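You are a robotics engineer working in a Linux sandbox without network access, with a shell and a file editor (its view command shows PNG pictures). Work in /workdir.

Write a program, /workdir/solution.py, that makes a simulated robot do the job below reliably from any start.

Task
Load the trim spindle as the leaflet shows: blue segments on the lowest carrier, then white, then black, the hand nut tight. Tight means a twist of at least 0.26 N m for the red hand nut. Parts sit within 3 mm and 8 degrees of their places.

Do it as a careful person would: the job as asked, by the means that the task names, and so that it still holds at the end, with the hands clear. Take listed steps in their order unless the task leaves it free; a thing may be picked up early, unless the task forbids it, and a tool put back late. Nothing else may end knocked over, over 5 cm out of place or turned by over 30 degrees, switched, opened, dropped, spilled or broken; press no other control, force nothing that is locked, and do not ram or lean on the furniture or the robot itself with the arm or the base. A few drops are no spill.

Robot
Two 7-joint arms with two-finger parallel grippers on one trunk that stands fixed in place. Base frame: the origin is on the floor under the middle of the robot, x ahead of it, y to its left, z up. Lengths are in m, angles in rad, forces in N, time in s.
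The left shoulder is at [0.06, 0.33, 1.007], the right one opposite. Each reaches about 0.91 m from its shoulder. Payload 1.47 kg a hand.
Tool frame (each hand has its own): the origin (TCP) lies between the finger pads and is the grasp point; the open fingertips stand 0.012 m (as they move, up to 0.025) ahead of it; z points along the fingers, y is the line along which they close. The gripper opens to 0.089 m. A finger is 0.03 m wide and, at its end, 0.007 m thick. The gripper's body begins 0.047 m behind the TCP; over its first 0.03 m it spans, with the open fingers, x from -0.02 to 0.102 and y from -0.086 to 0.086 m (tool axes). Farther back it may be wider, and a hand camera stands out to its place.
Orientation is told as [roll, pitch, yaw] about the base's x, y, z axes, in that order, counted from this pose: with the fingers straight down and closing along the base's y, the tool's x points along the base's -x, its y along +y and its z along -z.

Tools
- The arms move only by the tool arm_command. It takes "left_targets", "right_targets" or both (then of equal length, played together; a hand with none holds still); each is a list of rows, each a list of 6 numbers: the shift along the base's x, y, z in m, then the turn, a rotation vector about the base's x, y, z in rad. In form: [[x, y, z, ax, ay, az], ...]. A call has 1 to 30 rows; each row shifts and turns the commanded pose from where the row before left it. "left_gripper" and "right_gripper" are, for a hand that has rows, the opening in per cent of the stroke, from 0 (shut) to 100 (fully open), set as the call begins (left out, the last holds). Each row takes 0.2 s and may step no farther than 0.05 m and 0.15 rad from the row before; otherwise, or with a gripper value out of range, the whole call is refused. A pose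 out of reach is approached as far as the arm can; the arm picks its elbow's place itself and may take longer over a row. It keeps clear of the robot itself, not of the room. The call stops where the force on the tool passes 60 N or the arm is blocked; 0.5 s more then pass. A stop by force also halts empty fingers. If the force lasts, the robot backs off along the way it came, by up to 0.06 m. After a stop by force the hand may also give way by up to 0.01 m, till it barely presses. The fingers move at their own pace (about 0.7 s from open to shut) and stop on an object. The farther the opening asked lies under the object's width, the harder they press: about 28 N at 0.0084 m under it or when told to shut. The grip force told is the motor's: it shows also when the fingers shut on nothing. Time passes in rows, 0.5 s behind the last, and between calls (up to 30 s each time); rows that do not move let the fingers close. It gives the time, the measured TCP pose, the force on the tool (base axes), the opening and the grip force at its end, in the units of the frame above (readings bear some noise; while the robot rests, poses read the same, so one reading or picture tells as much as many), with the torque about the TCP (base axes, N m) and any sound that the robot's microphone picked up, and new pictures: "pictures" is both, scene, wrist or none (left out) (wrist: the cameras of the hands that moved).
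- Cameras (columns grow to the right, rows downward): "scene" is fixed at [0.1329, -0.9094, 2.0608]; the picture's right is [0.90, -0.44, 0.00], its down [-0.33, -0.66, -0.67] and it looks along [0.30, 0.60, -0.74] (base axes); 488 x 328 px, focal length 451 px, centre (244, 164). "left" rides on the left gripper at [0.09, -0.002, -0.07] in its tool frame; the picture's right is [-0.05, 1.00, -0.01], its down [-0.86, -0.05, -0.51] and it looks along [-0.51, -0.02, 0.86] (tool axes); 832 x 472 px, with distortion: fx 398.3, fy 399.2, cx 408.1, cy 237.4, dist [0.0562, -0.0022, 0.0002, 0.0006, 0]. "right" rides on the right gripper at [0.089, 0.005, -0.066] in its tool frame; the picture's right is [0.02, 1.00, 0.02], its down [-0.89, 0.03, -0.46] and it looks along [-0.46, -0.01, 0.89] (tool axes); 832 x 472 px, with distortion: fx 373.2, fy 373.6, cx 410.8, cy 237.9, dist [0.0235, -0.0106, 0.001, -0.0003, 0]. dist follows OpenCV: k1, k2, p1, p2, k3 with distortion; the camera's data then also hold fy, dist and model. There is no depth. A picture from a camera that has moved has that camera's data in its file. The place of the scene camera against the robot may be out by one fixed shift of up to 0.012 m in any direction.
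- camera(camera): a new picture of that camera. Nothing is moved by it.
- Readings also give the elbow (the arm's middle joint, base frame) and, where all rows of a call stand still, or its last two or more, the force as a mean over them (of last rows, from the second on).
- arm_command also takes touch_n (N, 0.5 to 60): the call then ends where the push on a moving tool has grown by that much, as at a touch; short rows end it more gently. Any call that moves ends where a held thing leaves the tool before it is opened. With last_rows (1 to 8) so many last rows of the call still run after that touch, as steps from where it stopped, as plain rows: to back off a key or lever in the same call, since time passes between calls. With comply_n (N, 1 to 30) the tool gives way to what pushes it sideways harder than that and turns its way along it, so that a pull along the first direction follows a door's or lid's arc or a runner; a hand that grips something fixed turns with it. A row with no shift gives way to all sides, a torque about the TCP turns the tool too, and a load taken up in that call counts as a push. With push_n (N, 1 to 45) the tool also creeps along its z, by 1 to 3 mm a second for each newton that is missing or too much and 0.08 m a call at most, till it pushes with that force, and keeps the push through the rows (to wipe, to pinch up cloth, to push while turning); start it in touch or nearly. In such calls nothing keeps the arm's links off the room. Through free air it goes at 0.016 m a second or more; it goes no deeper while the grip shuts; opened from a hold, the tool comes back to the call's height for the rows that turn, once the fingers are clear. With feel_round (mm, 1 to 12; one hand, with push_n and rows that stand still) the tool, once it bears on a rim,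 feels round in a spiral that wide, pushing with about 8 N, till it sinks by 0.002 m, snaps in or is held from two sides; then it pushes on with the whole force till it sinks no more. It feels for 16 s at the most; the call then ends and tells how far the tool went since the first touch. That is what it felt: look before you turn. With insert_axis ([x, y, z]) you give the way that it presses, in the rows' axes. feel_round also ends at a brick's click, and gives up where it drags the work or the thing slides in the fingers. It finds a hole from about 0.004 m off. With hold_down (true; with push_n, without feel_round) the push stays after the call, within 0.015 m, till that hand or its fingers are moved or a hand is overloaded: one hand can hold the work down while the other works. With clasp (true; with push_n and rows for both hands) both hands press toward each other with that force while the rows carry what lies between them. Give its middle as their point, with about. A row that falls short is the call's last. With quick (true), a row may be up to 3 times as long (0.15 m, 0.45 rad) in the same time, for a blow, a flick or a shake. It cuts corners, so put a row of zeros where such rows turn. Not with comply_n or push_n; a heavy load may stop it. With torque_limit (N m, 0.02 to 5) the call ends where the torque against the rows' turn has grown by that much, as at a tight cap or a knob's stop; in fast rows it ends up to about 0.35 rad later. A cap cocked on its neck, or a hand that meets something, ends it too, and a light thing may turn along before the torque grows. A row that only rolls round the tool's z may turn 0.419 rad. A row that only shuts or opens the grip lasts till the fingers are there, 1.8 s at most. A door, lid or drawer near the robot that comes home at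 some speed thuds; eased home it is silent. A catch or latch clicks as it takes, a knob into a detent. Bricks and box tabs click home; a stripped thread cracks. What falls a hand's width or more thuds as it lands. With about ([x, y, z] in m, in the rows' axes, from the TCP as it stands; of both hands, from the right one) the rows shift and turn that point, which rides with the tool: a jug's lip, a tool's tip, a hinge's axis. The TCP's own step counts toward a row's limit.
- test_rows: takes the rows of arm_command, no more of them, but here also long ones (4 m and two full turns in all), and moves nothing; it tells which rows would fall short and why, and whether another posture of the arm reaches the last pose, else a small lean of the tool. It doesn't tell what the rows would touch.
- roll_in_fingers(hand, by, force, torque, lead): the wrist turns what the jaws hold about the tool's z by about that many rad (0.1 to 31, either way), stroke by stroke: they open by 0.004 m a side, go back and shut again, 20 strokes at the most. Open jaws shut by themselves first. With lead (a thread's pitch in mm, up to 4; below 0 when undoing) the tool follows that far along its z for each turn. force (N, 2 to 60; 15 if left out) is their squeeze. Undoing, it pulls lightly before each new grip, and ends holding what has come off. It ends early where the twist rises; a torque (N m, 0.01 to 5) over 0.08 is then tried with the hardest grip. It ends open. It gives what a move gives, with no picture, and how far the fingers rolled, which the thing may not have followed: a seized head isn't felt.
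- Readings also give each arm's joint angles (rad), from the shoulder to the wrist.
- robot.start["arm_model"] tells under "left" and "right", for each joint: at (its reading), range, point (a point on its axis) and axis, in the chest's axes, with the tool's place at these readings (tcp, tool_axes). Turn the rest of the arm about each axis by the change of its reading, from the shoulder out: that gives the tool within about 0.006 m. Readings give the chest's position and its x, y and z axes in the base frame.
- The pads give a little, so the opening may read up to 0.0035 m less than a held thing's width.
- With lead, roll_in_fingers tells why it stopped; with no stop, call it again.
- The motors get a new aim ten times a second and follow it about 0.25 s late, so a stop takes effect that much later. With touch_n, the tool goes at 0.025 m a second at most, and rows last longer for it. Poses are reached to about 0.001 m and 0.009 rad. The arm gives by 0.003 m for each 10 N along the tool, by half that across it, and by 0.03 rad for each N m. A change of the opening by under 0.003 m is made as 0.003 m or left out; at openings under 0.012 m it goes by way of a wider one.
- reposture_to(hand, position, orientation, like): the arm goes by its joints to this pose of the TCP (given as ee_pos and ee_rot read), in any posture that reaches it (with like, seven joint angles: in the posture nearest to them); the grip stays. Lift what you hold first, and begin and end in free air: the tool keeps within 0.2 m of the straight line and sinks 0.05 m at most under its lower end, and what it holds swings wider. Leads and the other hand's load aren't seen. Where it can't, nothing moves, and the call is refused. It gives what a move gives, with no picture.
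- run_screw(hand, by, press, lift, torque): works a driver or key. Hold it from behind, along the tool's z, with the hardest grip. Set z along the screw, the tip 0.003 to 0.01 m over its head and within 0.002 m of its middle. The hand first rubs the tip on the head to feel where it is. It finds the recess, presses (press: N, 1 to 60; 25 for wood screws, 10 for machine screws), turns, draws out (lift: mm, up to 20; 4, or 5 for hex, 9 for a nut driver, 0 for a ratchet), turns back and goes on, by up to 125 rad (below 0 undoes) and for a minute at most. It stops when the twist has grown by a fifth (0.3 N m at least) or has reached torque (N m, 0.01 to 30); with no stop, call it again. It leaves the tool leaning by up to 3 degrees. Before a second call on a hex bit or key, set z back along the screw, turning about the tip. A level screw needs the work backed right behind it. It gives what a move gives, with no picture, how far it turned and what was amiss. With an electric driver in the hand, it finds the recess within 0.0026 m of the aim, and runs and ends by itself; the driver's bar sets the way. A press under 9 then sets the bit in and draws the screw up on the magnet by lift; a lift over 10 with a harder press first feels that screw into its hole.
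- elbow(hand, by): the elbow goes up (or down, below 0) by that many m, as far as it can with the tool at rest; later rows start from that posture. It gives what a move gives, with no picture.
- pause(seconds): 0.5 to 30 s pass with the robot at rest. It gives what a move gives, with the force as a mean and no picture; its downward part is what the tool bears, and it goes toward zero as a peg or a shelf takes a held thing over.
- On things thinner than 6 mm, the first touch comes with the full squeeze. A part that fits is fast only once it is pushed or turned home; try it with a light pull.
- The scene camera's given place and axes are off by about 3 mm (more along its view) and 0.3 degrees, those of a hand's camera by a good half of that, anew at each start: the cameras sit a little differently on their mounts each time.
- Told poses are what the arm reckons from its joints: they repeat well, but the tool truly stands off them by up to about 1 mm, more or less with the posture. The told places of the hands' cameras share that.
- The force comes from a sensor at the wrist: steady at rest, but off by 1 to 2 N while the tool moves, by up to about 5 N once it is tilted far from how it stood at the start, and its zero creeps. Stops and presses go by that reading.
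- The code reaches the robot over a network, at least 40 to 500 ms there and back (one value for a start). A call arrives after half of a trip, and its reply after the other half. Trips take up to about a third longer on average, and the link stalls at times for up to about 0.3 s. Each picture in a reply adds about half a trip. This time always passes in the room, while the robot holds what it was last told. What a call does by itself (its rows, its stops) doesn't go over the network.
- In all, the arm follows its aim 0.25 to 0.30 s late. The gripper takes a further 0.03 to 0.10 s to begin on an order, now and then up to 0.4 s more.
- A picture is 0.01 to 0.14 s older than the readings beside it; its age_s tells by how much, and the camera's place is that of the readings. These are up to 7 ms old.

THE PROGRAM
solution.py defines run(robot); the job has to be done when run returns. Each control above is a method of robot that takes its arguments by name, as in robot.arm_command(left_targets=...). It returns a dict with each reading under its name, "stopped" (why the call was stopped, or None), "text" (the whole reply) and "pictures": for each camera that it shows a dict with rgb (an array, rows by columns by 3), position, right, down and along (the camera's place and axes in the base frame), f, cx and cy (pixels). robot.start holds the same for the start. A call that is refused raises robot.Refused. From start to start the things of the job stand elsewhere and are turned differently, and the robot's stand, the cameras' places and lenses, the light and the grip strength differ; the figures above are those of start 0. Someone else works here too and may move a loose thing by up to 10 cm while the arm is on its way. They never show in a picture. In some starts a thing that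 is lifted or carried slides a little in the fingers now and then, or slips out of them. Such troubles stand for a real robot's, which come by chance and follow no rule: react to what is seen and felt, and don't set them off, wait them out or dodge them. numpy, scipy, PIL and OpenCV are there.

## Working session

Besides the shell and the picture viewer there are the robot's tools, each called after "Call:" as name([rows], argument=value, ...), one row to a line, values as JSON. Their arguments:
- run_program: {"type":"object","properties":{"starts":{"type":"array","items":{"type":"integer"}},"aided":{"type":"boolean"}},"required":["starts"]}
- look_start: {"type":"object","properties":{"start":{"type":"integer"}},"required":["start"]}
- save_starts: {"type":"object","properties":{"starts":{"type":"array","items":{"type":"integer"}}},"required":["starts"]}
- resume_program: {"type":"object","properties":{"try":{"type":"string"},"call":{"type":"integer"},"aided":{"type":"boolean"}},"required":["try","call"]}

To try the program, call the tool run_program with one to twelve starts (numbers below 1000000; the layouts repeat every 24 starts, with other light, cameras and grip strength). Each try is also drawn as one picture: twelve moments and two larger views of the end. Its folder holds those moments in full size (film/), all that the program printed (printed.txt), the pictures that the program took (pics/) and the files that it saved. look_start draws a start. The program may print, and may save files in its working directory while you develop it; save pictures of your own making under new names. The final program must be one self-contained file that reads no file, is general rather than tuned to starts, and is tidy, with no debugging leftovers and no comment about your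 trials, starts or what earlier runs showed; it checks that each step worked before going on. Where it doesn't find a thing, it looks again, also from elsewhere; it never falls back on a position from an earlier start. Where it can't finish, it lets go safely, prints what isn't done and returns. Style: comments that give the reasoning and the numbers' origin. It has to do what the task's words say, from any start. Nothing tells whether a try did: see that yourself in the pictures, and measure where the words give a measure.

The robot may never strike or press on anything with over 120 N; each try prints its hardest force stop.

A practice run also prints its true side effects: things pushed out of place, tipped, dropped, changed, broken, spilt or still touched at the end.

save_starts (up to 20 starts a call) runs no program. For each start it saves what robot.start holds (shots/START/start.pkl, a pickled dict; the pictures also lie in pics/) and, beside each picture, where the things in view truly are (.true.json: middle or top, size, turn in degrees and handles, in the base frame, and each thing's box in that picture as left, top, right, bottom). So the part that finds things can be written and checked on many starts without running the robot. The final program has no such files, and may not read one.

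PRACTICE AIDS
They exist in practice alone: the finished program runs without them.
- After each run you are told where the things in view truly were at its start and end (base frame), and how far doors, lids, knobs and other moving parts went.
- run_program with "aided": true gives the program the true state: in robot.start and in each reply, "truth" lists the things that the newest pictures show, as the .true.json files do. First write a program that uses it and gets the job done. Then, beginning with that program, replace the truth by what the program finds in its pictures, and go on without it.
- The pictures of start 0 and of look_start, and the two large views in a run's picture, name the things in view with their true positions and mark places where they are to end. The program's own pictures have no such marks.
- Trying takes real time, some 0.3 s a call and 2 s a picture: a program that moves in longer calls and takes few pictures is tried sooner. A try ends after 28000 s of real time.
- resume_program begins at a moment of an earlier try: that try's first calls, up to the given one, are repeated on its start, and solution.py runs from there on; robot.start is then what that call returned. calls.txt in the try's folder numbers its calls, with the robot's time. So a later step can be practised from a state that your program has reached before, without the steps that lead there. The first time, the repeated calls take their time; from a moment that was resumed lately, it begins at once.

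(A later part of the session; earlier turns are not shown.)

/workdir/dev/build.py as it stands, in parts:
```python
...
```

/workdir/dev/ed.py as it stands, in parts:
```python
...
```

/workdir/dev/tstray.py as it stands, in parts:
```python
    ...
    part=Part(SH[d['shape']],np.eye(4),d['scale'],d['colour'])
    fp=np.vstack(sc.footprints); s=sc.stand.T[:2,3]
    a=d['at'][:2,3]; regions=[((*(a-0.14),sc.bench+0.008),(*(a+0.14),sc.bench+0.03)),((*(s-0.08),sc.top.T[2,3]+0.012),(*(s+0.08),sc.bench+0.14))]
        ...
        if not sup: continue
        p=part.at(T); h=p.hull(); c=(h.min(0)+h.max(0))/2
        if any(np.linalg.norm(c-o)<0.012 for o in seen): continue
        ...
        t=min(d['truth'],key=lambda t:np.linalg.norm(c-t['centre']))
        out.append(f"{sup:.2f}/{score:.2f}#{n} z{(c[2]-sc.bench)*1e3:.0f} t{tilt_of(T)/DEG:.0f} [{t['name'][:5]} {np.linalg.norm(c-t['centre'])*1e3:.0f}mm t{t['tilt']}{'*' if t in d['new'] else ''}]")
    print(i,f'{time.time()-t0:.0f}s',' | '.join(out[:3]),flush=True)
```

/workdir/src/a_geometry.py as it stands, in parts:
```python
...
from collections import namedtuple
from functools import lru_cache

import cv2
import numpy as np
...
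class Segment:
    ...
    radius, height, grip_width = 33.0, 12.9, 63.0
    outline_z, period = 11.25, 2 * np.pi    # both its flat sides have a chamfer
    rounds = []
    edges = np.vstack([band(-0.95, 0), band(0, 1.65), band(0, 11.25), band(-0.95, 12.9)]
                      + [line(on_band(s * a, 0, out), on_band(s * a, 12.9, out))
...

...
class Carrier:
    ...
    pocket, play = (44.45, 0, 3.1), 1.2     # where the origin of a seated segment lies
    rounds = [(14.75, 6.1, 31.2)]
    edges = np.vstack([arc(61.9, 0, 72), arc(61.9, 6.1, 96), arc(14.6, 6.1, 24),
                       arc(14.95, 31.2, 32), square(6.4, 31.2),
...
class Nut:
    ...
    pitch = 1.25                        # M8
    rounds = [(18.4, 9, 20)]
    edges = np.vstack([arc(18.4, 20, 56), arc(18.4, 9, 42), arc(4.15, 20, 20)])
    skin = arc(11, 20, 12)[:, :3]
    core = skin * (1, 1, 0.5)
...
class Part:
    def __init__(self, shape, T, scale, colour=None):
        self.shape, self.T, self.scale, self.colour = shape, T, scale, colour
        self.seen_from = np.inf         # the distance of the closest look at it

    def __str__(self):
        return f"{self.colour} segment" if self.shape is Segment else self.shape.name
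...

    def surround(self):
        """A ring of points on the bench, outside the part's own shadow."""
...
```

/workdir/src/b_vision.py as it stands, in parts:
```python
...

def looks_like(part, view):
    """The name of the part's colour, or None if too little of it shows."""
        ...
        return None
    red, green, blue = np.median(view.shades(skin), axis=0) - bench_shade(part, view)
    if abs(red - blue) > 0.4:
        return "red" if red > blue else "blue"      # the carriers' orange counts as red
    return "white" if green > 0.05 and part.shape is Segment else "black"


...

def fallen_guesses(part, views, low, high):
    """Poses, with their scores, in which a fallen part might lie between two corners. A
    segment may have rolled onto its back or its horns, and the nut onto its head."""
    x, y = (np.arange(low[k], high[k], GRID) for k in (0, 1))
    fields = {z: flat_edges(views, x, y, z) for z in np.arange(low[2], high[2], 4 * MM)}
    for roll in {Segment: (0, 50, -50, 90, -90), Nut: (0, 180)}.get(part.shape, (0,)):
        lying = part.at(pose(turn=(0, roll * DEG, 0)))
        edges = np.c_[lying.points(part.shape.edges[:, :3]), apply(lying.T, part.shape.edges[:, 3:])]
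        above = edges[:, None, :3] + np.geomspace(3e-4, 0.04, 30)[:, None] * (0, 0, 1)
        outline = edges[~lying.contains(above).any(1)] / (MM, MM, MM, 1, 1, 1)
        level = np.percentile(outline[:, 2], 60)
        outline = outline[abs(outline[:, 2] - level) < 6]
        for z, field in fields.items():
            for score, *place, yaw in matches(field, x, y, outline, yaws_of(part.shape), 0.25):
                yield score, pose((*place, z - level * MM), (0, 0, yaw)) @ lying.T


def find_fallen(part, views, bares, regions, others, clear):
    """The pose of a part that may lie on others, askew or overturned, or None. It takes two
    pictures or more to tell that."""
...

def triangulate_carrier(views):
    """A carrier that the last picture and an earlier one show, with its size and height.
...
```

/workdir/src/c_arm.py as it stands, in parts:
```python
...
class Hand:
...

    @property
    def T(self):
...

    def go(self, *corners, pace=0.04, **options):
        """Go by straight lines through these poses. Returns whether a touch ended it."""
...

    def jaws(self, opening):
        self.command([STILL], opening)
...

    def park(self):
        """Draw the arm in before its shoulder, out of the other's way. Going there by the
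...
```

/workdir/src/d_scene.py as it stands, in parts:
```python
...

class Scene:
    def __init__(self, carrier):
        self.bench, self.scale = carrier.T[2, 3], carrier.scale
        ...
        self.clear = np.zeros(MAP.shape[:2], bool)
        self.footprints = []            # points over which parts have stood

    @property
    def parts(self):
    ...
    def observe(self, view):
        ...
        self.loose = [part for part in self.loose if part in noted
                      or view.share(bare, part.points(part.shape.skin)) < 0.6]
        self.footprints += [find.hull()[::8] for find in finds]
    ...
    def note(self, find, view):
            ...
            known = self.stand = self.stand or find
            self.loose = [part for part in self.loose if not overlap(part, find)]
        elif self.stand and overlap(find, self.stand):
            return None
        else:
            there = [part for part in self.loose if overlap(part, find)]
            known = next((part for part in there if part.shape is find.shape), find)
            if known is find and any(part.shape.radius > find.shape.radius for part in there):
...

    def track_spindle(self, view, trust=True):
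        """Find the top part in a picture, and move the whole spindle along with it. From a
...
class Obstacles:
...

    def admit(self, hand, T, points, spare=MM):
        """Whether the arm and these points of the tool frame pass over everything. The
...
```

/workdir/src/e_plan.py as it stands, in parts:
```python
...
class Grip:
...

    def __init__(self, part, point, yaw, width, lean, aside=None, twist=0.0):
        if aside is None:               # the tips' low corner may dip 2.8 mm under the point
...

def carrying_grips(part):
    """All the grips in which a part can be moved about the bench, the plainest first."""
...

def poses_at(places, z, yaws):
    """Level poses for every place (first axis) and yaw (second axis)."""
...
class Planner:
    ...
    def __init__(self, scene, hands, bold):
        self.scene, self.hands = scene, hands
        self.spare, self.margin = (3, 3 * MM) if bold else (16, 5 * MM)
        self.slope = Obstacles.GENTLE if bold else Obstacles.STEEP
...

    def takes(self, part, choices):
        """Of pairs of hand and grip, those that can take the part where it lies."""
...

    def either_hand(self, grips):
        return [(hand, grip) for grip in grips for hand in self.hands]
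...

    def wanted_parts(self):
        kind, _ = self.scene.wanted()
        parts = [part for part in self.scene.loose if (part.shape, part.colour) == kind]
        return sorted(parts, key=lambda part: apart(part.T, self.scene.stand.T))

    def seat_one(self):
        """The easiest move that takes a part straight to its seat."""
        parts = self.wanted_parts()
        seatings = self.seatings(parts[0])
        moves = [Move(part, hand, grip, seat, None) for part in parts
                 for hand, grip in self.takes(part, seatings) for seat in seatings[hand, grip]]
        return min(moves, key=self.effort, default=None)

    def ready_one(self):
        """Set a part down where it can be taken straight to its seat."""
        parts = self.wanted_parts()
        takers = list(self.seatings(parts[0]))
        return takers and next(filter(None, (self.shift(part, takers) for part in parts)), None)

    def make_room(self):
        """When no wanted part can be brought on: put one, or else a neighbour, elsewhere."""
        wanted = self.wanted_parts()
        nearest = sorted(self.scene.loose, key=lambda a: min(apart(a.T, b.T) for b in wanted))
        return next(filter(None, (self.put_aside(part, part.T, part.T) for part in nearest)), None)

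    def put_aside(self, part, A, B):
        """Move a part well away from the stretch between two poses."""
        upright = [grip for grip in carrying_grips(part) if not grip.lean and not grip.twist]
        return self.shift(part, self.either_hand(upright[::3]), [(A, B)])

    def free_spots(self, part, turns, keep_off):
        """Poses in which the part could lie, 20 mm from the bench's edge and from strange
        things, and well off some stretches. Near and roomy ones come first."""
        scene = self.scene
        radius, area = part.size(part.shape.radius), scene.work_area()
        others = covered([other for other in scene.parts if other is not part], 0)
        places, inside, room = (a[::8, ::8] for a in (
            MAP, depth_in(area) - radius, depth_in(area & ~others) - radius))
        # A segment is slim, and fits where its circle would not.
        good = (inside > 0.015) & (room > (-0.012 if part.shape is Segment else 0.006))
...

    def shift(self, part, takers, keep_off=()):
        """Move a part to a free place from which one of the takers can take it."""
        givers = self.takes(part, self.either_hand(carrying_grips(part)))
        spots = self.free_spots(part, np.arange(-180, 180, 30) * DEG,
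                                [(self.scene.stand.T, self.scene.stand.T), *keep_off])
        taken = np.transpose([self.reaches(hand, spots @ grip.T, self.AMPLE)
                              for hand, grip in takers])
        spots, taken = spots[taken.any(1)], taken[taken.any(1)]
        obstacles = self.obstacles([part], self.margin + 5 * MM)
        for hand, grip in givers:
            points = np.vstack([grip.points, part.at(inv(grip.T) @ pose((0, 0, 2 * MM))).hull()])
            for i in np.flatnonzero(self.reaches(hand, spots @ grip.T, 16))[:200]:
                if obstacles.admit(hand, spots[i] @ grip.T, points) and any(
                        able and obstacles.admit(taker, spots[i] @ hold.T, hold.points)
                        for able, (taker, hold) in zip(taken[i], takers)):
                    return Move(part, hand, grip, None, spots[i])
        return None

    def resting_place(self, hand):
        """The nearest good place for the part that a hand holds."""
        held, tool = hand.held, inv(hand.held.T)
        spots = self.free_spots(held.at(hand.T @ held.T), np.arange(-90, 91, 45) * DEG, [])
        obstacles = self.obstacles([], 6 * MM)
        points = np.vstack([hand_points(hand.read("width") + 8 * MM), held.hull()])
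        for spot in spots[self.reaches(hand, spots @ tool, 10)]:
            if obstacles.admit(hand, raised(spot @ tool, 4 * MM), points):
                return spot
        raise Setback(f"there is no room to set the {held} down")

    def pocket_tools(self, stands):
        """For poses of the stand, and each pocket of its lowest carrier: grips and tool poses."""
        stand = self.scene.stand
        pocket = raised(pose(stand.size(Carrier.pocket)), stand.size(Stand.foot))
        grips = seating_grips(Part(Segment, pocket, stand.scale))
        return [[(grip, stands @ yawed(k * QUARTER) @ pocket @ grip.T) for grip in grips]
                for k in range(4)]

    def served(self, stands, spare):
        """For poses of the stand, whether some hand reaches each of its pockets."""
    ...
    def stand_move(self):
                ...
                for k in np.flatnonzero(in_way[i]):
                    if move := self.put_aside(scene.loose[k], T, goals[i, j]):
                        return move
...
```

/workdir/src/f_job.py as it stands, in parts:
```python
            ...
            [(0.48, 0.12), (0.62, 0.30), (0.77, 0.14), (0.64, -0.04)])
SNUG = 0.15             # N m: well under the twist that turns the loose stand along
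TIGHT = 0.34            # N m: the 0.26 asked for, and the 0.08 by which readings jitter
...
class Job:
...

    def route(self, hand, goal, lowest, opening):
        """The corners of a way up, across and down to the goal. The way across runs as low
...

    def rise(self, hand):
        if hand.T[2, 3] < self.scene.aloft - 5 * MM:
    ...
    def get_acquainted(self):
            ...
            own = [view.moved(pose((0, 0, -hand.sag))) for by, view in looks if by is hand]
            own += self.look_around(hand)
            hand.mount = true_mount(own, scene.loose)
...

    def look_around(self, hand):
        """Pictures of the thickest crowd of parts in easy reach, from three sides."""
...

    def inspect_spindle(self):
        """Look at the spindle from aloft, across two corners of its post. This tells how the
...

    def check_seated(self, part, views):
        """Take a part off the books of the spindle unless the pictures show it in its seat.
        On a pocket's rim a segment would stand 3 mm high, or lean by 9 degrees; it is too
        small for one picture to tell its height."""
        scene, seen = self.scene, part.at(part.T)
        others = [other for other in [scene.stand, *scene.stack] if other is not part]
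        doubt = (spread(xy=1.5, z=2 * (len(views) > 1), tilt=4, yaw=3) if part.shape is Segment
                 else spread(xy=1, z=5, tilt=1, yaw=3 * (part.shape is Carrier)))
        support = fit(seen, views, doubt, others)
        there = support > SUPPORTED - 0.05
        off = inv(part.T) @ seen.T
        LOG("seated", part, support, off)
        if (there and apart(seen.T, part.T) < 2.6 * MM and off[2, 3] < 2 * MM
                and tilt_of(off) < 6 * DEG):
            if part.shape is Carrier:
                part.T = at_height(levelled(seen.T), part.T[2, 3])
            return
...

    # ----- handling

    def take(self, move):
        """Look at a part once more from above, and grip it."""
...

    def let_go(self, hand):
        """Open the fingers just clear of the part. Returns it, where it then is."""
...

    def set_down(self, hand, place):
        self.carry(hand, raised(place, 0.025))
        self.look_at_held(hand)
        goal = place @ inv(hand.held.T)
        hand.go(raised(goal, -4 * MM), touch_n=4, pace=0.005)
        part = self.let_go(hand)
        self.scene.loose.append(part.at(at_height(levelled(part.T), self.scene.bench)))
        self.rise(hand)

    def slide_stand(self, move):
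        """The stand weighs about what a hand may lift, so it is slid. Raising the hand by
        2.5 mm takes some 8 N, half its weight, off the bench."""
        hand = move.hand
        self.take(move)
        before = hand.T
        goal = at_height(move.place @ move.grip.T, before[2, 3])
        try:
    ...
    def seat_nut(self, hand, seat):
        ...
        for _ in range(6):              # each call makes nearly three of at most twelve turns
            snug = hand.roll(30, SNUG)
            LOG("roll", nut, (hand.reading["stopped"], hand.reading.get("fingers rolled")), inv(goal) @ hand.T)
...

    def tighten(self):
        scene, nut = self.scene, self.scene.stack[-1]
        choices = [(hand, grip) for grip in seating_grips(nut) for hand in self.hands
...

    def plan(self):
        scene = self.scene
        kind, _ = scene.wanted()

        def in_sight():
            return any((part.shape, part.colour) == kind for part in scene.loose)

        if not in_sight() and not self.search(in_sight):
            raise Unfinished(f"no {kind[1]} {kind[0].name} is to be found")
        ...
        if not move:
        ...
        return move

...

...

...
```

View /workdir/dev/m1.png

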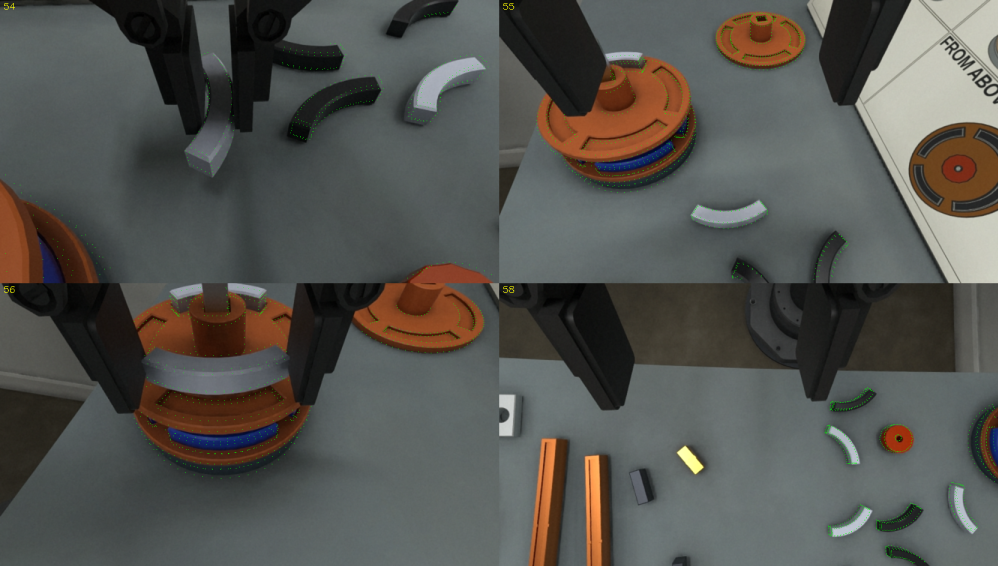

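```bash
cd /workdir/dev && cat > /tmp/e5.py <<'E'
from ed import *
# ---- geometry
sub('a', '''    rounds = [(18.4, 9, 20)]
    edges = np.vstack([arc(18.4, 20, 56), arc(18.4, 9, 42), arc(4.15, 20, 20)])
''', '''    rolls = (0, 55, 90, 180)            # on its collar, aslant, on its rim, on its head
    rounds = [(18.4, 9, 20)]
    edges = np.vstack([arc(18.4, 20, 56), arc(18.4, 9, 42), arc(4.15, 20, 20),
                       arc(12.05, 0, 28), arc(4.15, 0, 20)])
''', '''    rounds = [(14.75, 6.1, 31.2)]
''', '''    rolls = (0,)
    rounds = [(14.75, 6.1, 31.2)]
''', '''have a chamfer
''', '''have a chamfer
    rolls = (0, 50, -50, 90, -90)           # degrees about y at which it comes to rest
''', '''        self.seen_from = np.inf         # the distance of the closest look at it
''', '''        self.seen_from = np.inf         # the distance of the closest look at it
        self.astray = False             # it has fallen, and not upright onto the bench
''', '''    def surround(self):''', '''    def roll(self):
        """How far it has rolled over about its y axis, which for a segment is its chord."""
        return np.arctan2(-self.T[2, 0], self.T[2, 2])

    def unrolled(self):
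        """The pose, in the part's frame, that it would have in its place without that roll."""
        half, across = self.size(self.shape.height / 2), pose(turn=(0, self.roll(), 0))
        low = apply(across, self.size(self.shape.edges[:, :3]) - (0, 0, half))[:, 2].min()
        return pose((0, 0, half)) @ inv(across) @ pose((0, 0, low))

    def surround(self):''')
# ---- vision
between('b', 'def fallen_guesses(', 'def triangulate_carrier', '''def fallen_guesses(part, views, low, high):
    """Scores and poses in which a fallen part might lie, between two corners of a box."""
    x, y = (np.arange(low[k], high[k], GRID) for k in (0, 1))
    fields = {z: flat_edges(views, x, y, z) for z in np.arange(low[2], high[2], 4 * MM)}
    for roll in part.shape.rolls:
        lying = part.at(pose(turn=(0, roll * DEG, 0)))
        places = lying.points(part.shape.edges[:, :3])
        above = places[:, None] + np.geomspace(3e-4, 0.04, 30)[:, None] * (0, 0, 1)
        outline = np.c_[places / MM, apply(lying.T, part.shape.edges[:, 3:])]
        outline = outline[~lying.contains(above).any(1)]
        level = np.percentile(outline[:, 2], 60)
        outline = outline[abs(outline[:, 2] - level) < 6]
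        yaws = yaws_of(Segment if roll % 180 else part.shape)
        for z, field in fields.items():
            for score, *place, yaw in matches(field, x, y, outline, yaws, 0.25):
                yield score, pose((*place, z - level * MM), (0, 0, yaw)) @ lying.T


''')
sub('b', '''    red, green, blue = np.median(view.shades(skin), axis=0) - bench_shade(part, view)
    if abs(red - blue) > 0.4:
        return "red" if red > blue else "blue"      # the carriers' orange counts as red
    return "white" if green > 0.05 and part.shape is Segment else "black"
''', '''    name = colour_name(np.median(view.shades(skin), axis=0) - bench_shade(part, view))
    return "black" if name == "white" and part.shape is Stand else name
''', '''def looks_like(part, view):''', '''def colour_name(against_bench):
    red, green, blue = against_bench
    if abs(red - blue) > 0.4:
        return "red" if red > blue else "blue"      # the carriers' orange counts as red
    return "white" if green > 0.05 else "black"


def looks_like(part, view):''')
# ---- scene
sub('d', '''        self.footprints = []            # points over which parts have stood
''', '''        self.footprints = []            # points over which parts have stood
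        self.mishaps = []               # tool poses on the way to which something was met
''', '''view.share(bare, part.points(part.shape.skin)) < 0.6]''', '''view.share(bare, part.points(part.shape.core)) < 0.6]''',
'''        elif self.stand and overlap(find, self.stand):
            return None
        else:
            there = [part for part in self.loose if overlap(part, find)]
''', '''        elif any(overlap(find, part) for part in self.parts
                 if part is self.stand or part.astray and part.colour == find.colour):
            return None
        else:
            there = [part for part in self.loose if overlap(part, find) and not part.astray]
''', '''if not overlap(part, find)]
        elif''', '''if part.astray or not overlap(part, find)]
        elif''',
'''    def track_spindle(self''', '''    def find_fallen(self, part, views, low, high):
        """Look for a part that may lie on others, askew or overturned: on the spindle, and
        between two corners on the bench. Returns supports and finds, the best first."""
        looks = [(view, bare, np.log(np.median(view.rgb[bare > 0], axis=0) + 10))
                 for view in views if (bare := self.bare_in(view)).any()]
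        axis = self.stand.T[:2, 3]
        boxes = [((*low, self.bench + 0.007), (*high, self.bench + 0.036)),
                 ((*axis - 0.08, self.top.T[2, 3] + 0.012), (*axis + 0.08, self.bench + 0.155))]
        guesses = [guess for box in boxes for guess in fallen_guesses(part, views, *box)]
        finds = []
        for _, T in sorted(guesses, key=lambda guess: -guess[0]):
            trial = part.at(T)
            near = [other for other in self.parts if apart(other.T, T) < 0.13]
            if showing := self.showing(trial, looks, near):
                for doubt in spread(xy=2, z=3, tilt=10, yaw=4), spread(xy=1, z=1, tilt=5, yaw=2):
                    support = fit(trial, showing, doubt, near)
                # One picture alone doesn't tell the height, and counts by half.
                finds.append((support * min(len(self.showing(trial, looks, near)) / 2, 1), trial))
                if len(finds) == 25:
                    break
        return sorted(finds, key=lambda find: -find[0])

    def showing(self, trial, looks, near):
        """The pictures that show a guessed part. There are none if it can't be there: inside
        another thing, or where they show bare bench, another colour or a known segment."""
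        core = trial.points(trial.shape.core)
        if (self.clear[cells_of(core)].mean() < 0.8
                or any(other.contains(core).mean() > 0.3 for other in near)):
            return []
        alike = [other for other in near if other.shape is trial.shape is Segment]
        views, unexplained = [], []
        for view, bare, bench in looks:
            seen = core[view.sees(core, near)]
            if len(seen) > 0.6 * len(core):
                colour = colour_name(np.median(view.shades(seen), axis=0) - bench)
                glare = (trial.colour, colour) == ("black", "white")
                if view.share(bare, seen) > 0.3 or colour != trial.colour and not glare:
                    return []
                views.append(view)
                unexplained.append(view.sees(2 * seen - view.camera[:3, 3], alike).mean())
        return views if views and np.mean(unexplained) > 0.4 else []

    def note_fallen(self, part):
        """Enter a fallen part: as seated if it has dropped into its seat, else as loose."""
        kind, seats = self.wanted()
        for seat in seats * (kind == (part.shape, part.colour) and part.shape is not Nut):
            seated = self.top.T @ seat
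            turn = wrap(yaw_of(inv(seated) @ part.T), part.shape.period)
            if is_seated(part.T, seated) and abs(turn) < 7 * DEG:
                return self.stack.append(part.at(seated))
        if tilt_of(part.T) < 8 * DEG and part.T[2, 3] < self.bench + 3 * MM:
            part.T = at_height(levelled(part.T), self.bench)
        else:
            part.astray = True
        self.loose.append(part)

    def track_spindle(self''',
'''class Scene:
''', '''def is_seated(T, seat):
    """On a pocket's rim a segment would stand 3 mm high, or lean by 9 degrees."""
    return apart(T, seat) < 2.6 * MM and (T - seat)[2, 3] < 2 * MM and tilt_of(T) < 6 * DEG


class Scene:
''')
between('d', '    def admit(self, hand', None, '''    def lack(self, hand, T, points):
        """By how much the tool has to rise for the arm and these points of its frame to pass
        over everything. The fingers' shape is known best; what is behind them gets 5 mm more."""
        points = apply(T, points) - np.outer(points[:, 2] < -0.02, (0, 0, 5 * MM))
        points = np.vstack([points, hand.forearm_points(T)])
        return (self.top[cells_of(points)] - points[:, 2]).max()

    def admit(self, hand, T, points):
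        return self.lack(hand, T, points) < -MM
''')
# ---- arm
between('c', '    def go(self, *corners', '    def jaws(', '''    def follow(self, poses, **options):
        """Pass through poses that are a row apart. Returns whether a touch ended it."""
        rows = [[*(B - A)[:3, 3], *turn_of(B @ inv(A))] for A, B in zip([self.T, *poses], poses)]
        stopped = self.command(rows, **options)
        if stopped and "touch_n" not in options:
            raise Setback(f"the {self.name} arm {stopped}")
        return bool(stopped)

    def go(self, *corners, pace=0.04, rests=2, **options):
        """Go by straight lines through these poses. The arm lags by a row or two, so it rests
        that long at each corner. Returns whether a touch ended it."""
        for _ in range(2):              # rows count from the aim, which a push leaves astray
            poses = [self.T]
            for corner in corners:
                poses += poses[-1:] * rests + self.way(poses[-1], corner, pace)
            poses = poses[rests:]
            rows = [[*(B - A)[:3, 3], *turn_of(B @ inv(A))] for A, B in zip(poses, poses[1:])]
            stopped = self.command(rows, **options)
            if stopped and "touch_n" not in options:
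                raise Setback(f"the {self.name} arm {stopped}")
            corners, miss = corners[-1:], inv(corners[-1]) @ self.T
            if stopped or (np.linalg.norm(miss[:3, 3]) < 5 * MM
                           and np.linalg.norm(turn_of(miss)) < 3 * DEG):
                return bool(stopped)
            LOG("short", miss)
        raise Setback(f"the {self.name} arm fell short")

''')
between('c', '    def follow(self', '    def go(self', '')
# ---- plan
between('e', '    def __init__(self, part, point, yaw', '    @property', '''    def __init__(self, part, point, yaw, width, lean, aside=None, twist=0.0, room=14):
        if aside is None:               # the tips' low corner may dip 2.8 mm under the point
            aside = -np.sign(lean) * max(0, 15 - 2.8 / max(abs(np.sin(lean)), 0.01))
        self.lean, self.twist, self.width = lean, twist, float(part.size(width))
        self.opening = self.width + (room + 12 * bool(twist)) * MM
        at = part.unrolled() @ pose(part.size(point), (0, 0, yaw))
        tool = pose(turn=(0, lean, 0)) @ DOWN @ pose((-aside * MM, 0, -fingertip(self.width)))
        self.T = at @ tool
        # Jaws that come at a twist turn the part square to themselves as they close.
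        self.approach = at @ yawed(twist) @ tool

''')
between('e', 'def carrying_grips(part):', 'def poses_at(', '''def holds(part):
    """Where a part can be gripped: point, yaw, width and twist."""
    z = TIP_HEIGHT[part.shape]
    step = 180 if part.shape is Segment or overturned(part) else 90 if part.shape is Stand else 30
    for yaw in range(0, 360, step):
        yield (0, 0, z), yaw * DEG, part.shape.grip_width, 0
    for side in (90, -90) * (part.shape is Segment):    # the band's curve adds to its width
        for at, twist in ((0, 0), (18, 0), (-18, 0), (18, 25), (-18, -25)):
            yield on_band(at * DEG, z, -1), (at + side) * DEG, 2 * BAND_HALF + 2, twist * DEG


def overturned(part):
    return abs(part.roll()) > 30 * DEG


def carrying_grips(part):
    """The grips in which a part can be moved about the bench, the plainest first."""
    grips = [Grip(part, point, yaw, width, lean * DEG, twist=twist)
             for point, yaw, width, twist in holds(part) for lean in (0, 20, -20, 35, -35, 48)]
    return sorted(grips, key=lambda grip: abs(grip.lean) + 2 * abs(grip.twist))


def narrow_grips(part):
    """More grips, for a part that is hemmed in: the jaws barely open, and off its middle."""
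    return [Grip(part, point, yaw, width, lean * DEG, aside, room=7)
            for lean, aside in ((0, 0), (0, 10), (0, -10), (10, 5), (10, -10), (-10, 10), (-10, -5),
                                (22, -3), (-22, 3), (35, None), (-35, None))
            for point, yaw, width, twist in holds(part) if not twist]


''')
between('e', '    def takes(self, part, choices):', '    def either_hand(', '''    def takes(self, part, choices, ignored=()):
        """Of pairs of hand and grip, those that can take the part where it lies, and have not
        been tried in vain."""
        obstacles = self.obstacles([part, *ignored])
        return [(hand, grip) for hand, grip in choices for T in [part.T @ grip.approach]
                if self.reaches(hand, T, self.spare) and obstacles.admit(hand, T, grip.points)
                and not any(apart(T, tried) < 3 * MM and np.allclose(T, tried, atol=0.1)
                            for tried in self.scene.mishaps)]

    def squeezes_in(self, part):
        """The same for a part that is hemmed in, going by its neighbours' true shapes."""
        near = [other for other in self.scene.parts
                if other is not part and apart(other.T, part.T) < 0.15]
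        points = np.vstack([other.hull() for other in [self.scene.stand, *near]])
        points = points[:, None] - np.arange(0, 0.06, 0.015)[:, None] * (0, 0, 1)   # the way down
        gaps = {grip: gap_to_boxes(local(part.T @ grip.T, points), np.vstack(
                    [hand_boxes(grip.opening), hand_boxes(grip.width + 2 * MM)[:6]])).min()
                for grip in narrow_grips(part)}
        roomy = sorted((grip for grip in gaps if gaps[grip] > 0),
                       key=lambda grip: -min(gaps[grip], 2.5 * MM))
        return self.takes(part, self.either_hand(roomy), near)

''')
between('e', '    def wanted_parts(self):', '    def free_spots(', '''    def wanted_parts(self):
        kind, _ = self.scene.wanted()
        parts = [part for part in self.scene.loose
                 if (part.shape, part.colour) == kind and not part.astray]
        return sorted(parts, key=lambda part: apart(part.T, self.scene.stand.T))

    def strays(self):
        return [part for part in self.scene.loose if part.astray]

    def tidy_one(self):
        """Set a part that has gone astray down properly."""
        return first(self.put_aside(part) for part in self.strays())

    def seat_one(self):
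        """The easiest move that takes a part straight to its seat."""
        parts = self.wanted_parts()
        seatings = parts and self.seatings(parts[0])
        moves = [Move(part, hand, grip, seat, None) for part in parts
                 for hand, grip in self.takes(part, seatings) for seat in seatings[hand, grip]]
        return min(moves, key=self.effort, default=None)

    def ready_one(self):
        """Set a part down where it can be taken straight to its seat."""
        parts = self.wanted_parts()
        takers = parts and list(self.seatings(parts[0]))
        return takers and first(self.shift(part, takers) for part in parts)

    def make_room(self):
        """When no wanted part can be brought on: put one, or else a neighbour, elsewhere."""
        wanted = self.wanted_parts() + self.strays()
        nearest = sorted(self.scene.loose, key=lambda a: min(apart(a.T, b.T) for b in wanted))
        return first(self.put_aside(part, (part.T, part.T)) for part in nearest)

    def put_aside(self, part, *keep_off):
        """Move a part to where it is easy to take, well off some stretches between poses."""
        grips = [grip for grip in carrying_grips(part.at(np.eye(4))) if not grip.lean + grip.twist]
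        return self.shift(part, self.either_hand(grips[::3]), keep_off)

''')
between('e', '    def shift(self, part, takers', '    def pocket_tools(', '''    def shift(self, part, takers, keep_off=()):
        """Move a part to a free place from which one of the takers can take it."""
        givers = self.takes(part, self.either_hand(carrying_grips(part)))
        if self.bold and not givers:
            givers = self.squeezes_in(part)
        spots = self.free_spots(part, np.arange(-180, 180, 30) * DEG,
                                [(self.scene.stand.T, self.scene.stand.T), *keep_off])
        taken = np.transpose([self.reaches(hand, spots @ grip.T, self.AMPLE)
                              for hand, grip in takers])
        spots, taken = spots[taken.any(1)], taken[taken.any(1)]
        obstacles = self.obstacles([part], self.margin + 5 * MM)
        for release, (hand, grip) in product(releases(part), givers):
            points = np.vstack([grip.points, part.at(inv(grip.T) @ pose((0, 0, 2 * MM))).hull()])
            tools = spots @ release @ grip.T
            for i in np.flatnonzero(self.reaches(hand, tools, 16))[:200]:
                if obstacles.admit(hand, tools[i], points) and any(
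                        able and obstacles.admit(taker, spots[i] @ hold.T, hold.points)
                        for able, (taker, hold) in zip(taken[i], takers)):
                    return Move(part, hand, grip, None, spots[i] @ release)
        return None

    def resting_place(self, hand):
        """The nearest good place for the part that a hand holds, just as it holds it."""
        scene, part = self.scene, hand.held.at(hand.T @ hand.held.T)
        release = inv(at_height(levelled(part.T), part.hull()[:, 2].min())) @ part.T
        obstacles = self.obstacles([], 6 * MM)
        points = np.vstack([hand_points(hand.read("width") + 8 * MM), hand.held.hull()])
        for keep_off in [scene.stand.T, *scene.mishaps[-1:]], []:
            places = release, self.free_spots(part, np.arange(-90, 91, 45) * DEG,
                                              [(T, T) for T in keep_off])
            places = places[1] @ places[0]
            tools = places @ inv(hand.held.T)
            for i in np.flatnonzero(self.reaches(hand, tools, 10)):
                if obstacles.admit(hand, raised(tools[i], 6 * MM), points):
                    return places[i]
        raise Setback(f"there is no room to set the {part} down")

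''')
sub('e', '''            places = release, self.free_spots(part, np.arange(-90, 91, 45) * DEG,
                                              [(T, T) for T in keep_off])
            places = places[1] @ places[0]
''', '''            turns = np.arange(-90, 91, 45) * DEG
            places = self.free_spots(part, turns, [(T, T) for T in keep_off]) @ release
''', '''        self.scene, self.hands = scene, hands
''', '''        self.scene, self.hands, self.bold = scene, hands, bold
''', '''self.put_aside(scene.loose[k], T, goals[i, j])''', '''self.put_aside(scene.loose[k], (T, goals[i, j]))''',
'''def poses_at(places''', '''def releases(part):
    """How to let a part go, relative to its upright place. The hand can't lean enough to
    right an overturned one fully, but it need only be rolled past the point where it tips:
    30 degrees for a segment on edge, 66 for the nut on its head. Failing that, it is moved
    as it lies, to where there is more room. The fingers' corners need 12 mm under it."""
    if not overturned(part):
        return [pose((0, 0, 0.015 * abs(part.roll())))]
    back = {Segment: (50, -50), Nut: (80, -80, 60, -60)}.get(part.shape, ())
    useful = [angle for angle in back
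              if part.shape is Segment and abs(wrap(part.roll() + angle * DEG, np.pi)) < 50 * DEG
              or abs(wrap(part.roll() + angle * DEG)) < abs(part.roll()) - 30 * DEG]
    return [pose((0, 0, 0.012 * bool(angle)), (0, angle * DEG, 0)) @ inv(part.unrolled())
            for angle in [*useful, 0]]


def first(moves):
    return next(filter(None, moves), None)


def poses_at(places''')
sub('a', 'from functools import lru_cache\n', 'from functools import lru_cache\nfrom itertools import product\n')
# ---- job
between('f', '    def route(self, hand', '    def rise(self', '''    def heights(self, hand, way, obstacles, opening):
        """The least height of the tool at each pose of a way, for 8 mm of clearance."""
        points = np.vstack([hand_points(opening), *([hand.held.hull()] if hand.held else [])])
        return np.array([T[2, 3] + obstacles.lack(hand, T, points) + 8 * MM for T in way])

    def fly(self, hand, goal):
        """Take the hand to a pose aloft, over everything. An empty one opens fully."""
        self.make_way_for(hand)
        scene, across = self.scene, np.array([hand.T, *hand.way(hand.T, goal, 0.02)])
        levels = [self.heights(hand, across, Obstacles(scene, scene.parts, 14 * MM, slope),
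                               STROKE).max() for slope in (Obstacles.STEEP, Obstacles.GENTLE)]
        level = next((z for z in np.clip(levels, scene.aloft, None) if z < scene.aloft + 0.1
                      and hand.reaches(at_height(across, z), -4).all()), scene.aloft)
        corners = [at_height(T, max(level, T[2, 3])) for T in (hand.T, goal)]
        hand.go(*corners, goal, opening=None if hand.held else STROKE)

    def low_way(self, hand, goal):
        """Poses that take a held part round things rather than over them, and no higher than
        it must go, so that it has not far to fall should it slip."""
        scene = self.scene
        straight = np.array([hand.T, *hand.way(hand.T, goal, max(apart(hand.T, goal) / 30, 0.005))])
        t = np.linspace(0, 1, len(straight))[:, None]
        bulges = [(0, 0, 0)] + [polar(r, k * QUARTER / 2, 0) for r in (0.07, 0.14) for k in range(8)
                                if r < apart(hand.T, goal)]
        floor = scene.bench + 0.05      # the fingertips pass over any segment
        for slope in (Obstacles.STEEP, Obstacles.GENTLE):
            obstacles, ways = Obstacles(scene, scene.parts, 8 * MM, slope), []
            for bulge in bulges:
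                way = straight.copy()
                way[:, :3, 3] += 27 / 4 * t ** 2 * (1 - t) * bulge      # widest at two thirds
                z = self.heights(hand, way, obstacles, round(hand.read("width"), 3)).clip(floor)
                z[[0, -1]] = np.maximum(z[[0, -1]], way[[0, -1], 2, 3])
                z = ndimage.maximum_filter1d(z, 3)
                way = at_height(way, np.minimum(np.maximum.accumulate(z),   # up once, down once
                                                np.maximum.accumulate(z[::-1])[::-1]))
                if (z.max() < scene.aloft + 0.05 and hand.reaches(way, -4).all()
                        and (scene.clear[cells_of(way[:, :3, 3])].all() or not any(bulge))):
                    ways.append(way)
            if ways:
                return min(ways, key=lambda way: apart(way[1:], way[:-1])
                           @ (way[1:, 2, 3] - scene.bench) ** 2)
        return at_height(straight, max(scene.aloft, goal[2, 3]))

    def carry(self, hand, place):
        """Bring the held part to a pose in free air. The hand feels its way, since someone may
        have moved things after they were last seen."""
        goal = place @ inv(hand.held.T)
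        way = self.low_way(hand, goal)
        LOG("way", len(way), apart(way[1:], way[:-1]).sum(), np.round((way[::3, 2, 3] - self.scene.bench) * 1e3).astype(int))
        if hand.go(*way, goal, rests=0, touch_n=10):
            self.scene.mishaps.append(goal)
            raise Setback(f"the {hand.held} met something on its way")

''')
between('f', '    def look_around(self, hand):', '    def inspect_spindle(', '''    def crowded_place(self, hand):
        """The part that has most others round it, of those in easy reach."""
        places = np.array([part.T[:2, 3] for part in self.scene.loose])
        crowd = np.exp(-np.linalg.norm(places[:, None] - places, axis=2) / 0.1).sum(1)
        too_far = (np.linalg.norm(places - hand.shoulder[:2], axis=1) - EASY_REACH).clip(0)
        return places[np.argmax(crowd - 20 * too_far)]

    def look_around(self, place, hand=None):
        """Close pictures of a place from three sides, by this hand or else the nearer one."""
        hand = hand or min(self.hands, key=lambda hand: np.linalg.norm(place - hand.shoulder[:2]))
        way = place - hand.shoulder[:2]
        spot = hand.shoulder[:2] + way * min(1, EASY_REACH / np.linalg.norm(way))
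        views = []
        for turn in np.arctan2(-way[1], -way[0]) + np.array([-2, 0, 2]):
            self.fly(hand, pose((*spot, self.scene.aloft), (0, 0, turn)) @ DOWN)
            views.append(hand.look())
        return views

    def find_everything(self):
        """Look over the bench, from one place after the other, till the spindle and all the
        parts are found. What turns up in a new place may have fallen, and gets a close look."""
        scene = self.scene
        scene.forget_sightings()
        for spots in LOOKOUTS:
            known, views = list(scene.loose), []
            for _, view in self.lookouts(spots, scene.bench):
                views.append(view)
                scene.observe(view)
                if scene.complete():
                    break
            new = [part for part in scene.loose if part not in known]
            for part in new:
                scene.loose.remove(part)
                self.examine(part)
            if scene.missing():
                views += self.look_around(scene.stand.T[:2, 3])
            area = np.vstack(scene.footprints)[:, :2]
            for shape, colour in scene.missing():   # a part may bounce a good 10 cm
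                finds = scene.find_fallen(Part(shape, np.eye(4), scene.scale, colour), views,
                                          area.min(0) - 0.12, area.max(0) + 0.12)
                LOG("coarse", [(round(s, 2), np.round(p.T[:3, 3], 3).tolist()) for s, p in finds[:3]])
                guesses = [part for k, (support, part) in enumerate(finds) if support
                           and all(apart(part.T, better.T) > 0.05 for _, better in finds[:k])]
                any(self.examine(guess) for guess in guesses[:3])
            if scene.complete():
                return

    def examine(self, guess):
        """Look closely for a fallen part round a guessed place. Returns whether it is there."""
        place = guess.T[:2, 3]
        finds = self.scene.find_fallen(guess, self.look_around(place), place - 0.09, place + 0.09)
        LOG("examine", guess, [round(s, 2) for s, p in finds[:4]], *[p.T for s, p in finds[:1]])
        if not finds or finds[0][0] < SUPPORTED:
            return False
        self.scene.note_fallen(finds[0][1])
        return True

''')
sub('f', "own += self.look_around(hand)", "own += self.look_around(self.crowded_place(hand), hand)",
"SNUG = 0.15 ", "EASY_REACH = 0.6        # from the shoulder, as seen from above, for an upright tool\nSNUG = 0.15 ")
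between('f', '    def check_seated(', '    # ----- handling', '''    def check_seated(self, part, views):
        """Take a part off the books of the spindle unless the pictures show it in its seat.
        A segment is too small for one picture to tell its height."""
        scene, seen = self.scene, part.at(part.T)
        others = [other for other in [scene.stand, *scene.stack] if other is not part]
        doubt = (spread(xy=1.5, z=2 * (len(views) > 1), tilt=4, yaw=3) if part.shape is Segment
                 else spread(xy=1, z=5, tilt=1, yaw=3 * (part.shape is Carrier)))
        support = fit(seen, views, doubt, others)
        LOG("seated", part, support, inv(part.T) @ seen.T)
        if support < SUPPORTED - 0.05 or not is_seated(seen.T, part.T):
            scene.stack.remove(part)
            raise Setback(f"the {part} is not in its seat")
        if part.shape is Carrier:
            part.T = at_height(levelled(seen.T), part.T[2, 3])

''')
between('f', '    def take(self, move):', '    def let_go(', '''    def confirm(self, part, view):
        """See that a part still is where the plan has it, and find its place exactly."""
        scene, planned, colour = self.scene, part.T, part.colour
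        scene.observe(view)
        seen = part.at(part.T)
        others = [other for other in [scene.stand, *scene.stack] if other is not part]
        if part in scene.loose and fit_upright(seen, [view], others) < SUPPORTED - 0.05:
            scene.loose.remove(part)
        if (part not in scene.parts or part.colour != colour or apart(seen.T, planned) > 6 * MM
                or abs(yaw_of(inv(planned) @ seen.T)) > 8 * DEG):
            raise Setback(f"the {part} is not where it was")
        part.T = seen.T

    def take(self, move):
        """Look at a part once more from above, and grip it."""
        scene, (part, hand, grip) = self.scene, move[:3]
        self.fly(hand, scene.overlooking(part.T @ grip.approach))
        if not part.astray:             # that has just been seen from three sides
            self.confirm(part, hand.look())
        goal = part.T @ grip.approach
        above = np.ptp(part.hull()[:, 2]) - part.size(TIP_HEIGHT[part.shape]) + 0.015
        lifting = part in scene.loose
        if lifting:                     # should the grip fail, it has to be looked for anew
            scene.loose.remove(part)
        hand.go(at_height(goal, scene.aloft), raised(goal, above), opening=grip.opening, pace=0.025)
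        scene.mishaps.append(goal)
        if hand.go(goal, touch_n=6, pace=0.005) and hand.T[2, 3] > goal[2, 3] + 3 * MM:
            raise Setback(f"the fingers met something on their way to the {part}")
        hand.jaws(0)
        if abs(hand.read("width") - grip.width) > 4 * MM:
            hand.jaws(grip.opening)
            raise Setback(f"the fingers have no proper hold of the {part}")
        scene.mishaps.pop()
        held = inv(hand.T) @ goal @ inv(grip.T)
        held[1, 3] = inv(grip.T)[1, 3]  # the jaws have centred it
        hand.held = part.at(held) if lifting else None

''')
between('f', '    def set_down(self', '    def slide_stand(', '''    def set_down(self, hand, place):
        self.carry(hand, raised(place, 0.025))
        self.look_at_held(hand)
        hand.go(raised(place @ inv(hand.held.T), -4 * MM), touch_n=4, pace=0.005)
        part = self.let_go(hand)
        # Unless it went upright onto the bench itself, it has to be looked for.
        if tilt_of(part.T) < 8 * DEG and part.T[2, 3] < self.scene.bench + 4 * MM:
            self.scene.loose.append(part.at(at_height(levelled(part.T), self.scene.bench)))
        self.rise(hand)

''')
between('f', '    def plan(self):', '    def step(self):', '''    def plan(self):
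        scene = self.scene
        if scene.missing():
            self.find_everything()
        (shape, colour), _ = scene.wanted()
        if not any((part.shape, part.colour) == (shape, colour) for part in scene.loose):
            raise Unfinished(f"no {colour} {shape.name} is to be found")
        careful, bold = (Planner(scene, self.hands, bold) for bold in (False, True))
        move = (careful.tidy_one() or bold.tidy_one() or careful.stand_move() or bold.stand_move()
                or careful.seat_one() or bold.seat_one() or careful.ready_one() or bold.ready_one()
                or bold.make_room())
        if not move:
            raise Unfinished(f"no {colour} {shape.name} can be brought to its seat")
        return move

''')
between('f', '    def recover(self):', '    def work(self):', '''    def empty_hands(self):
        """Take the hands aloft, after setting down whatever they hold."""
        for hand in self.hands:
            self.rise(hand)
            if hand.held:
                place = Planner(self.scene, self.hands, True).resting_place(hand)
                self.fly(hand, at_height(place @ inv(hand.held.T), self.scene.aloft))
                self.set_down(hand, place)

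''')
sub('f', "                    self.recover()\n", "                    self.empty_hands()\n                    self.find_everything()\n")
E
PYTHONPATH=. python /tmp/e5.py && python - <<'E'
s=open('tstray.py').read()
i=s.index("    fp=np.vstack"); j=s.index("        p=part.at(T); h")
s=s[:i]+"""    a=d['at'][:2,3]; w=0.3 if part.shape is Nut else 0.15
    F=sc.find_fallen(part,vs,a-w,a+w)
    out=[];seen=[]
    for sup,p in F:
        T=p.T
        if not sup: continue
"""+s[j:]
s=s.replace("/{score:.2f}#{n}","")
s+="""    if F:
        c=F[0][1].T[:3,3]; cv2.imwrite(f'/tmp/c{i}.png',np.vstack([crop(v,c,[F[0][1]],str(i)) for v in sorted(vs,key=lambda v:np.linalg.norm(v.camera[:2,3]-c[:2]))[:2]]))
"""
open('tstray.py','w').write(s)
E
export OMP_NUM_THREADS=1; python tstray.py 4 24 34 35 > /tmp/o1 & python tstray.py 7 45 46 > /tmp/o2; wait; cat /tmp/o1 /tmp/o2; python -c "
import cv2,numpy as np,os; cv2.imwrite('m1.png',np.hstack([cv2.imread(f'/tmp/c{i}.png') for i in (7,24,34,35,45,46) if os.path.exists(f'/tmp/c{i}.png')]))"
```

```text
4 17s 0.35 z5 t3 [blue  3mm t180*] | 0.32 z19 t6 [blue  14mm t180*] | 0.16 z8 t102 [blue  12mm t180*]
24 12s 0.45 z24 t4 [blue  238mm t0] | 0.43 z30 t168 [white 240mm t0] | 0.43 z113 t169 [blue  32mm t0]
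34 13s 0.82 z16 t46 [white 33mm t90] | 0.43 z2 t13 [white 36mm t90] | 0.24 z32 t161 [trim  18mm t0]
35 14s 0.69 z11 t1 [white 69mm t90] | 0.48 z-3 t8 [white 77mm t90] | 0.37 z22 t176 [white 67mm t90]
7 18s 0.23 z14 t83 [blue  9mm t0*]
45 15s 0.36 z57 t168 [spind 9mm t0] | 0.28 z19 t152 [white 104mm t7] | 0.23 z33 t170 [trim  18mm t0]
46 15s 0.58 z3 t158 [white 92mm t4] | 0.47 z51 t171 [spind 14mm t0] | 0.44 z12 t2 [white 87mm t4]
```

View /workdir/dev/m1.png

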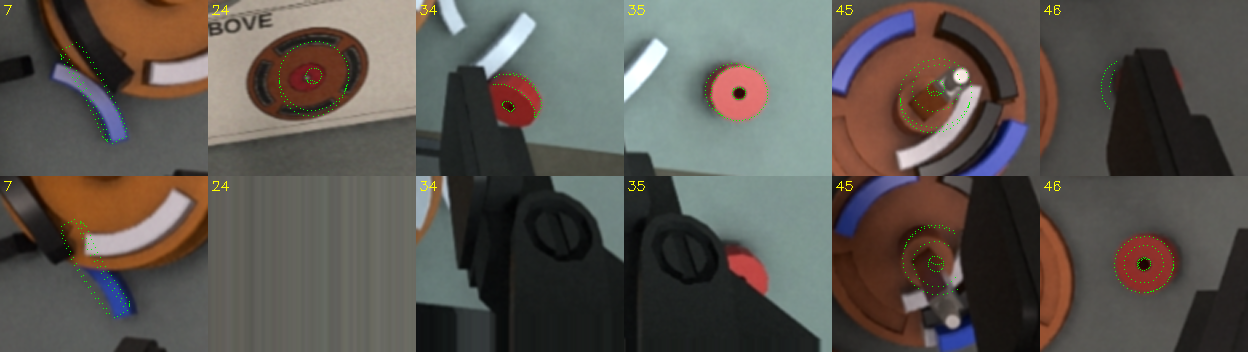

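```bash
cd /workdir/dev && cat > /tmp/e6.py <<'E'
from ed import *
sub('d', '''glare = (trial.colour, colour) == ("black", "white")''', '''glare = trial.shape is Segment and colour == "white"''',
'''(kind == (part.shape, part.colour) and part.shape is not Nut):''', '''(kind == (part.shape, part.colour)):''',
'''            turn = wrap(yaw_of(inv(seated) @ part.T), part.shape.period)
''', '''            turn = wrap(yaw_of(inv(seated) @ part.T), part.shape.period or DEG)
''')
sub('f', "finds[0][0] < SUPPORTED:", "finds[0][0] < SUPPORTED + 0.05:",
'''        self.take(move)
        if move.seat is None:
''', '''        on_stud = move.part.shape is Nut and apart(move.part.T, scene.stand.T) < 5 * MM
        self.take(move)
        if on_stud:
            self.unscrew(move.hand)
        if move.seat is None:
''', '''    def tighten(self):
''', '''    def unscrew(self, hand):
        """Take off a nut that has not run down to its seat."""
        for _ in range(6):
            hand.roll(-30)
            LOG("undo", hand.reading["stopped"], hand.reading.get("fingers rolled"), hand.read("width"), hand.T)
            if hand.read("gripper_force") > 1:  # the fingers stay shut on what has come off
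                return hand.jaws(0)
        hand.held = None
        raise Unfinished("the nut is stuck on the stud")

    def tighten(self):
''')
between('c', '    def roll(self', '    def park(', '''    def roll(self, angle, **limit):
        """Screw the nut on or off between the fingers. Returns whether the limit was reached."""
        self.reading = self.robot.roll_in_fingers(hand=self.name, by=angle,
                                                  lead=float(np.sign(angle) * Nut.pitch), **limit)
        return "rose to the torque" in (self.reading["stopped"] or "")

''')
sub('f', "hand.roll(30, SNUG)", "hand.roll(30, torque=SNUG)")
E
PYTHONPATH=. python /tmp/e6.py; cat > x_drop2.py <<'E'
_carry = Job.carry; _rng = []
def _carry2(self, hand, place):
    if not _rng: _rng.append(np.random.default_rng(int(self.scene.stand.T[0,3]*1e6)))
    rng = _rng[0]; part = hand.held
    if rng.random() > {Segment: 0.2, Carrier: 0.3, Nut: 0.5}[part.shape] or _S.get('last') == len(self.scene.stack): return _carry(self, hand, place)
    _S['last'] = len(self.scene.stack)
    goal = place @ inv(part.T); way = [*self.low_way(hand, goal), goal]
    k = rng.integers(1, len(way) + 1)
    hand.go(*way[:k], rests=0, touch_n=10); at = hand.T @ part.T; hand.held = None
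    hand.jaws(hand.read('width') + 0.006)
    raise Setback(f'DROP {part} h {(at[2,3]-self.scene.bench)*1e3:.0f} r {apart(at, self.scene.stand.T)*1e3:.0f}')
Job.carry = _carry2
E
python build.py x_drop2.py; rm -rf ../runs/00[2-6]* ../runs/01[01]_* ../runs/013* ../runs/01[5-7]* ../runs/019*
```

```text
2070 lines
```

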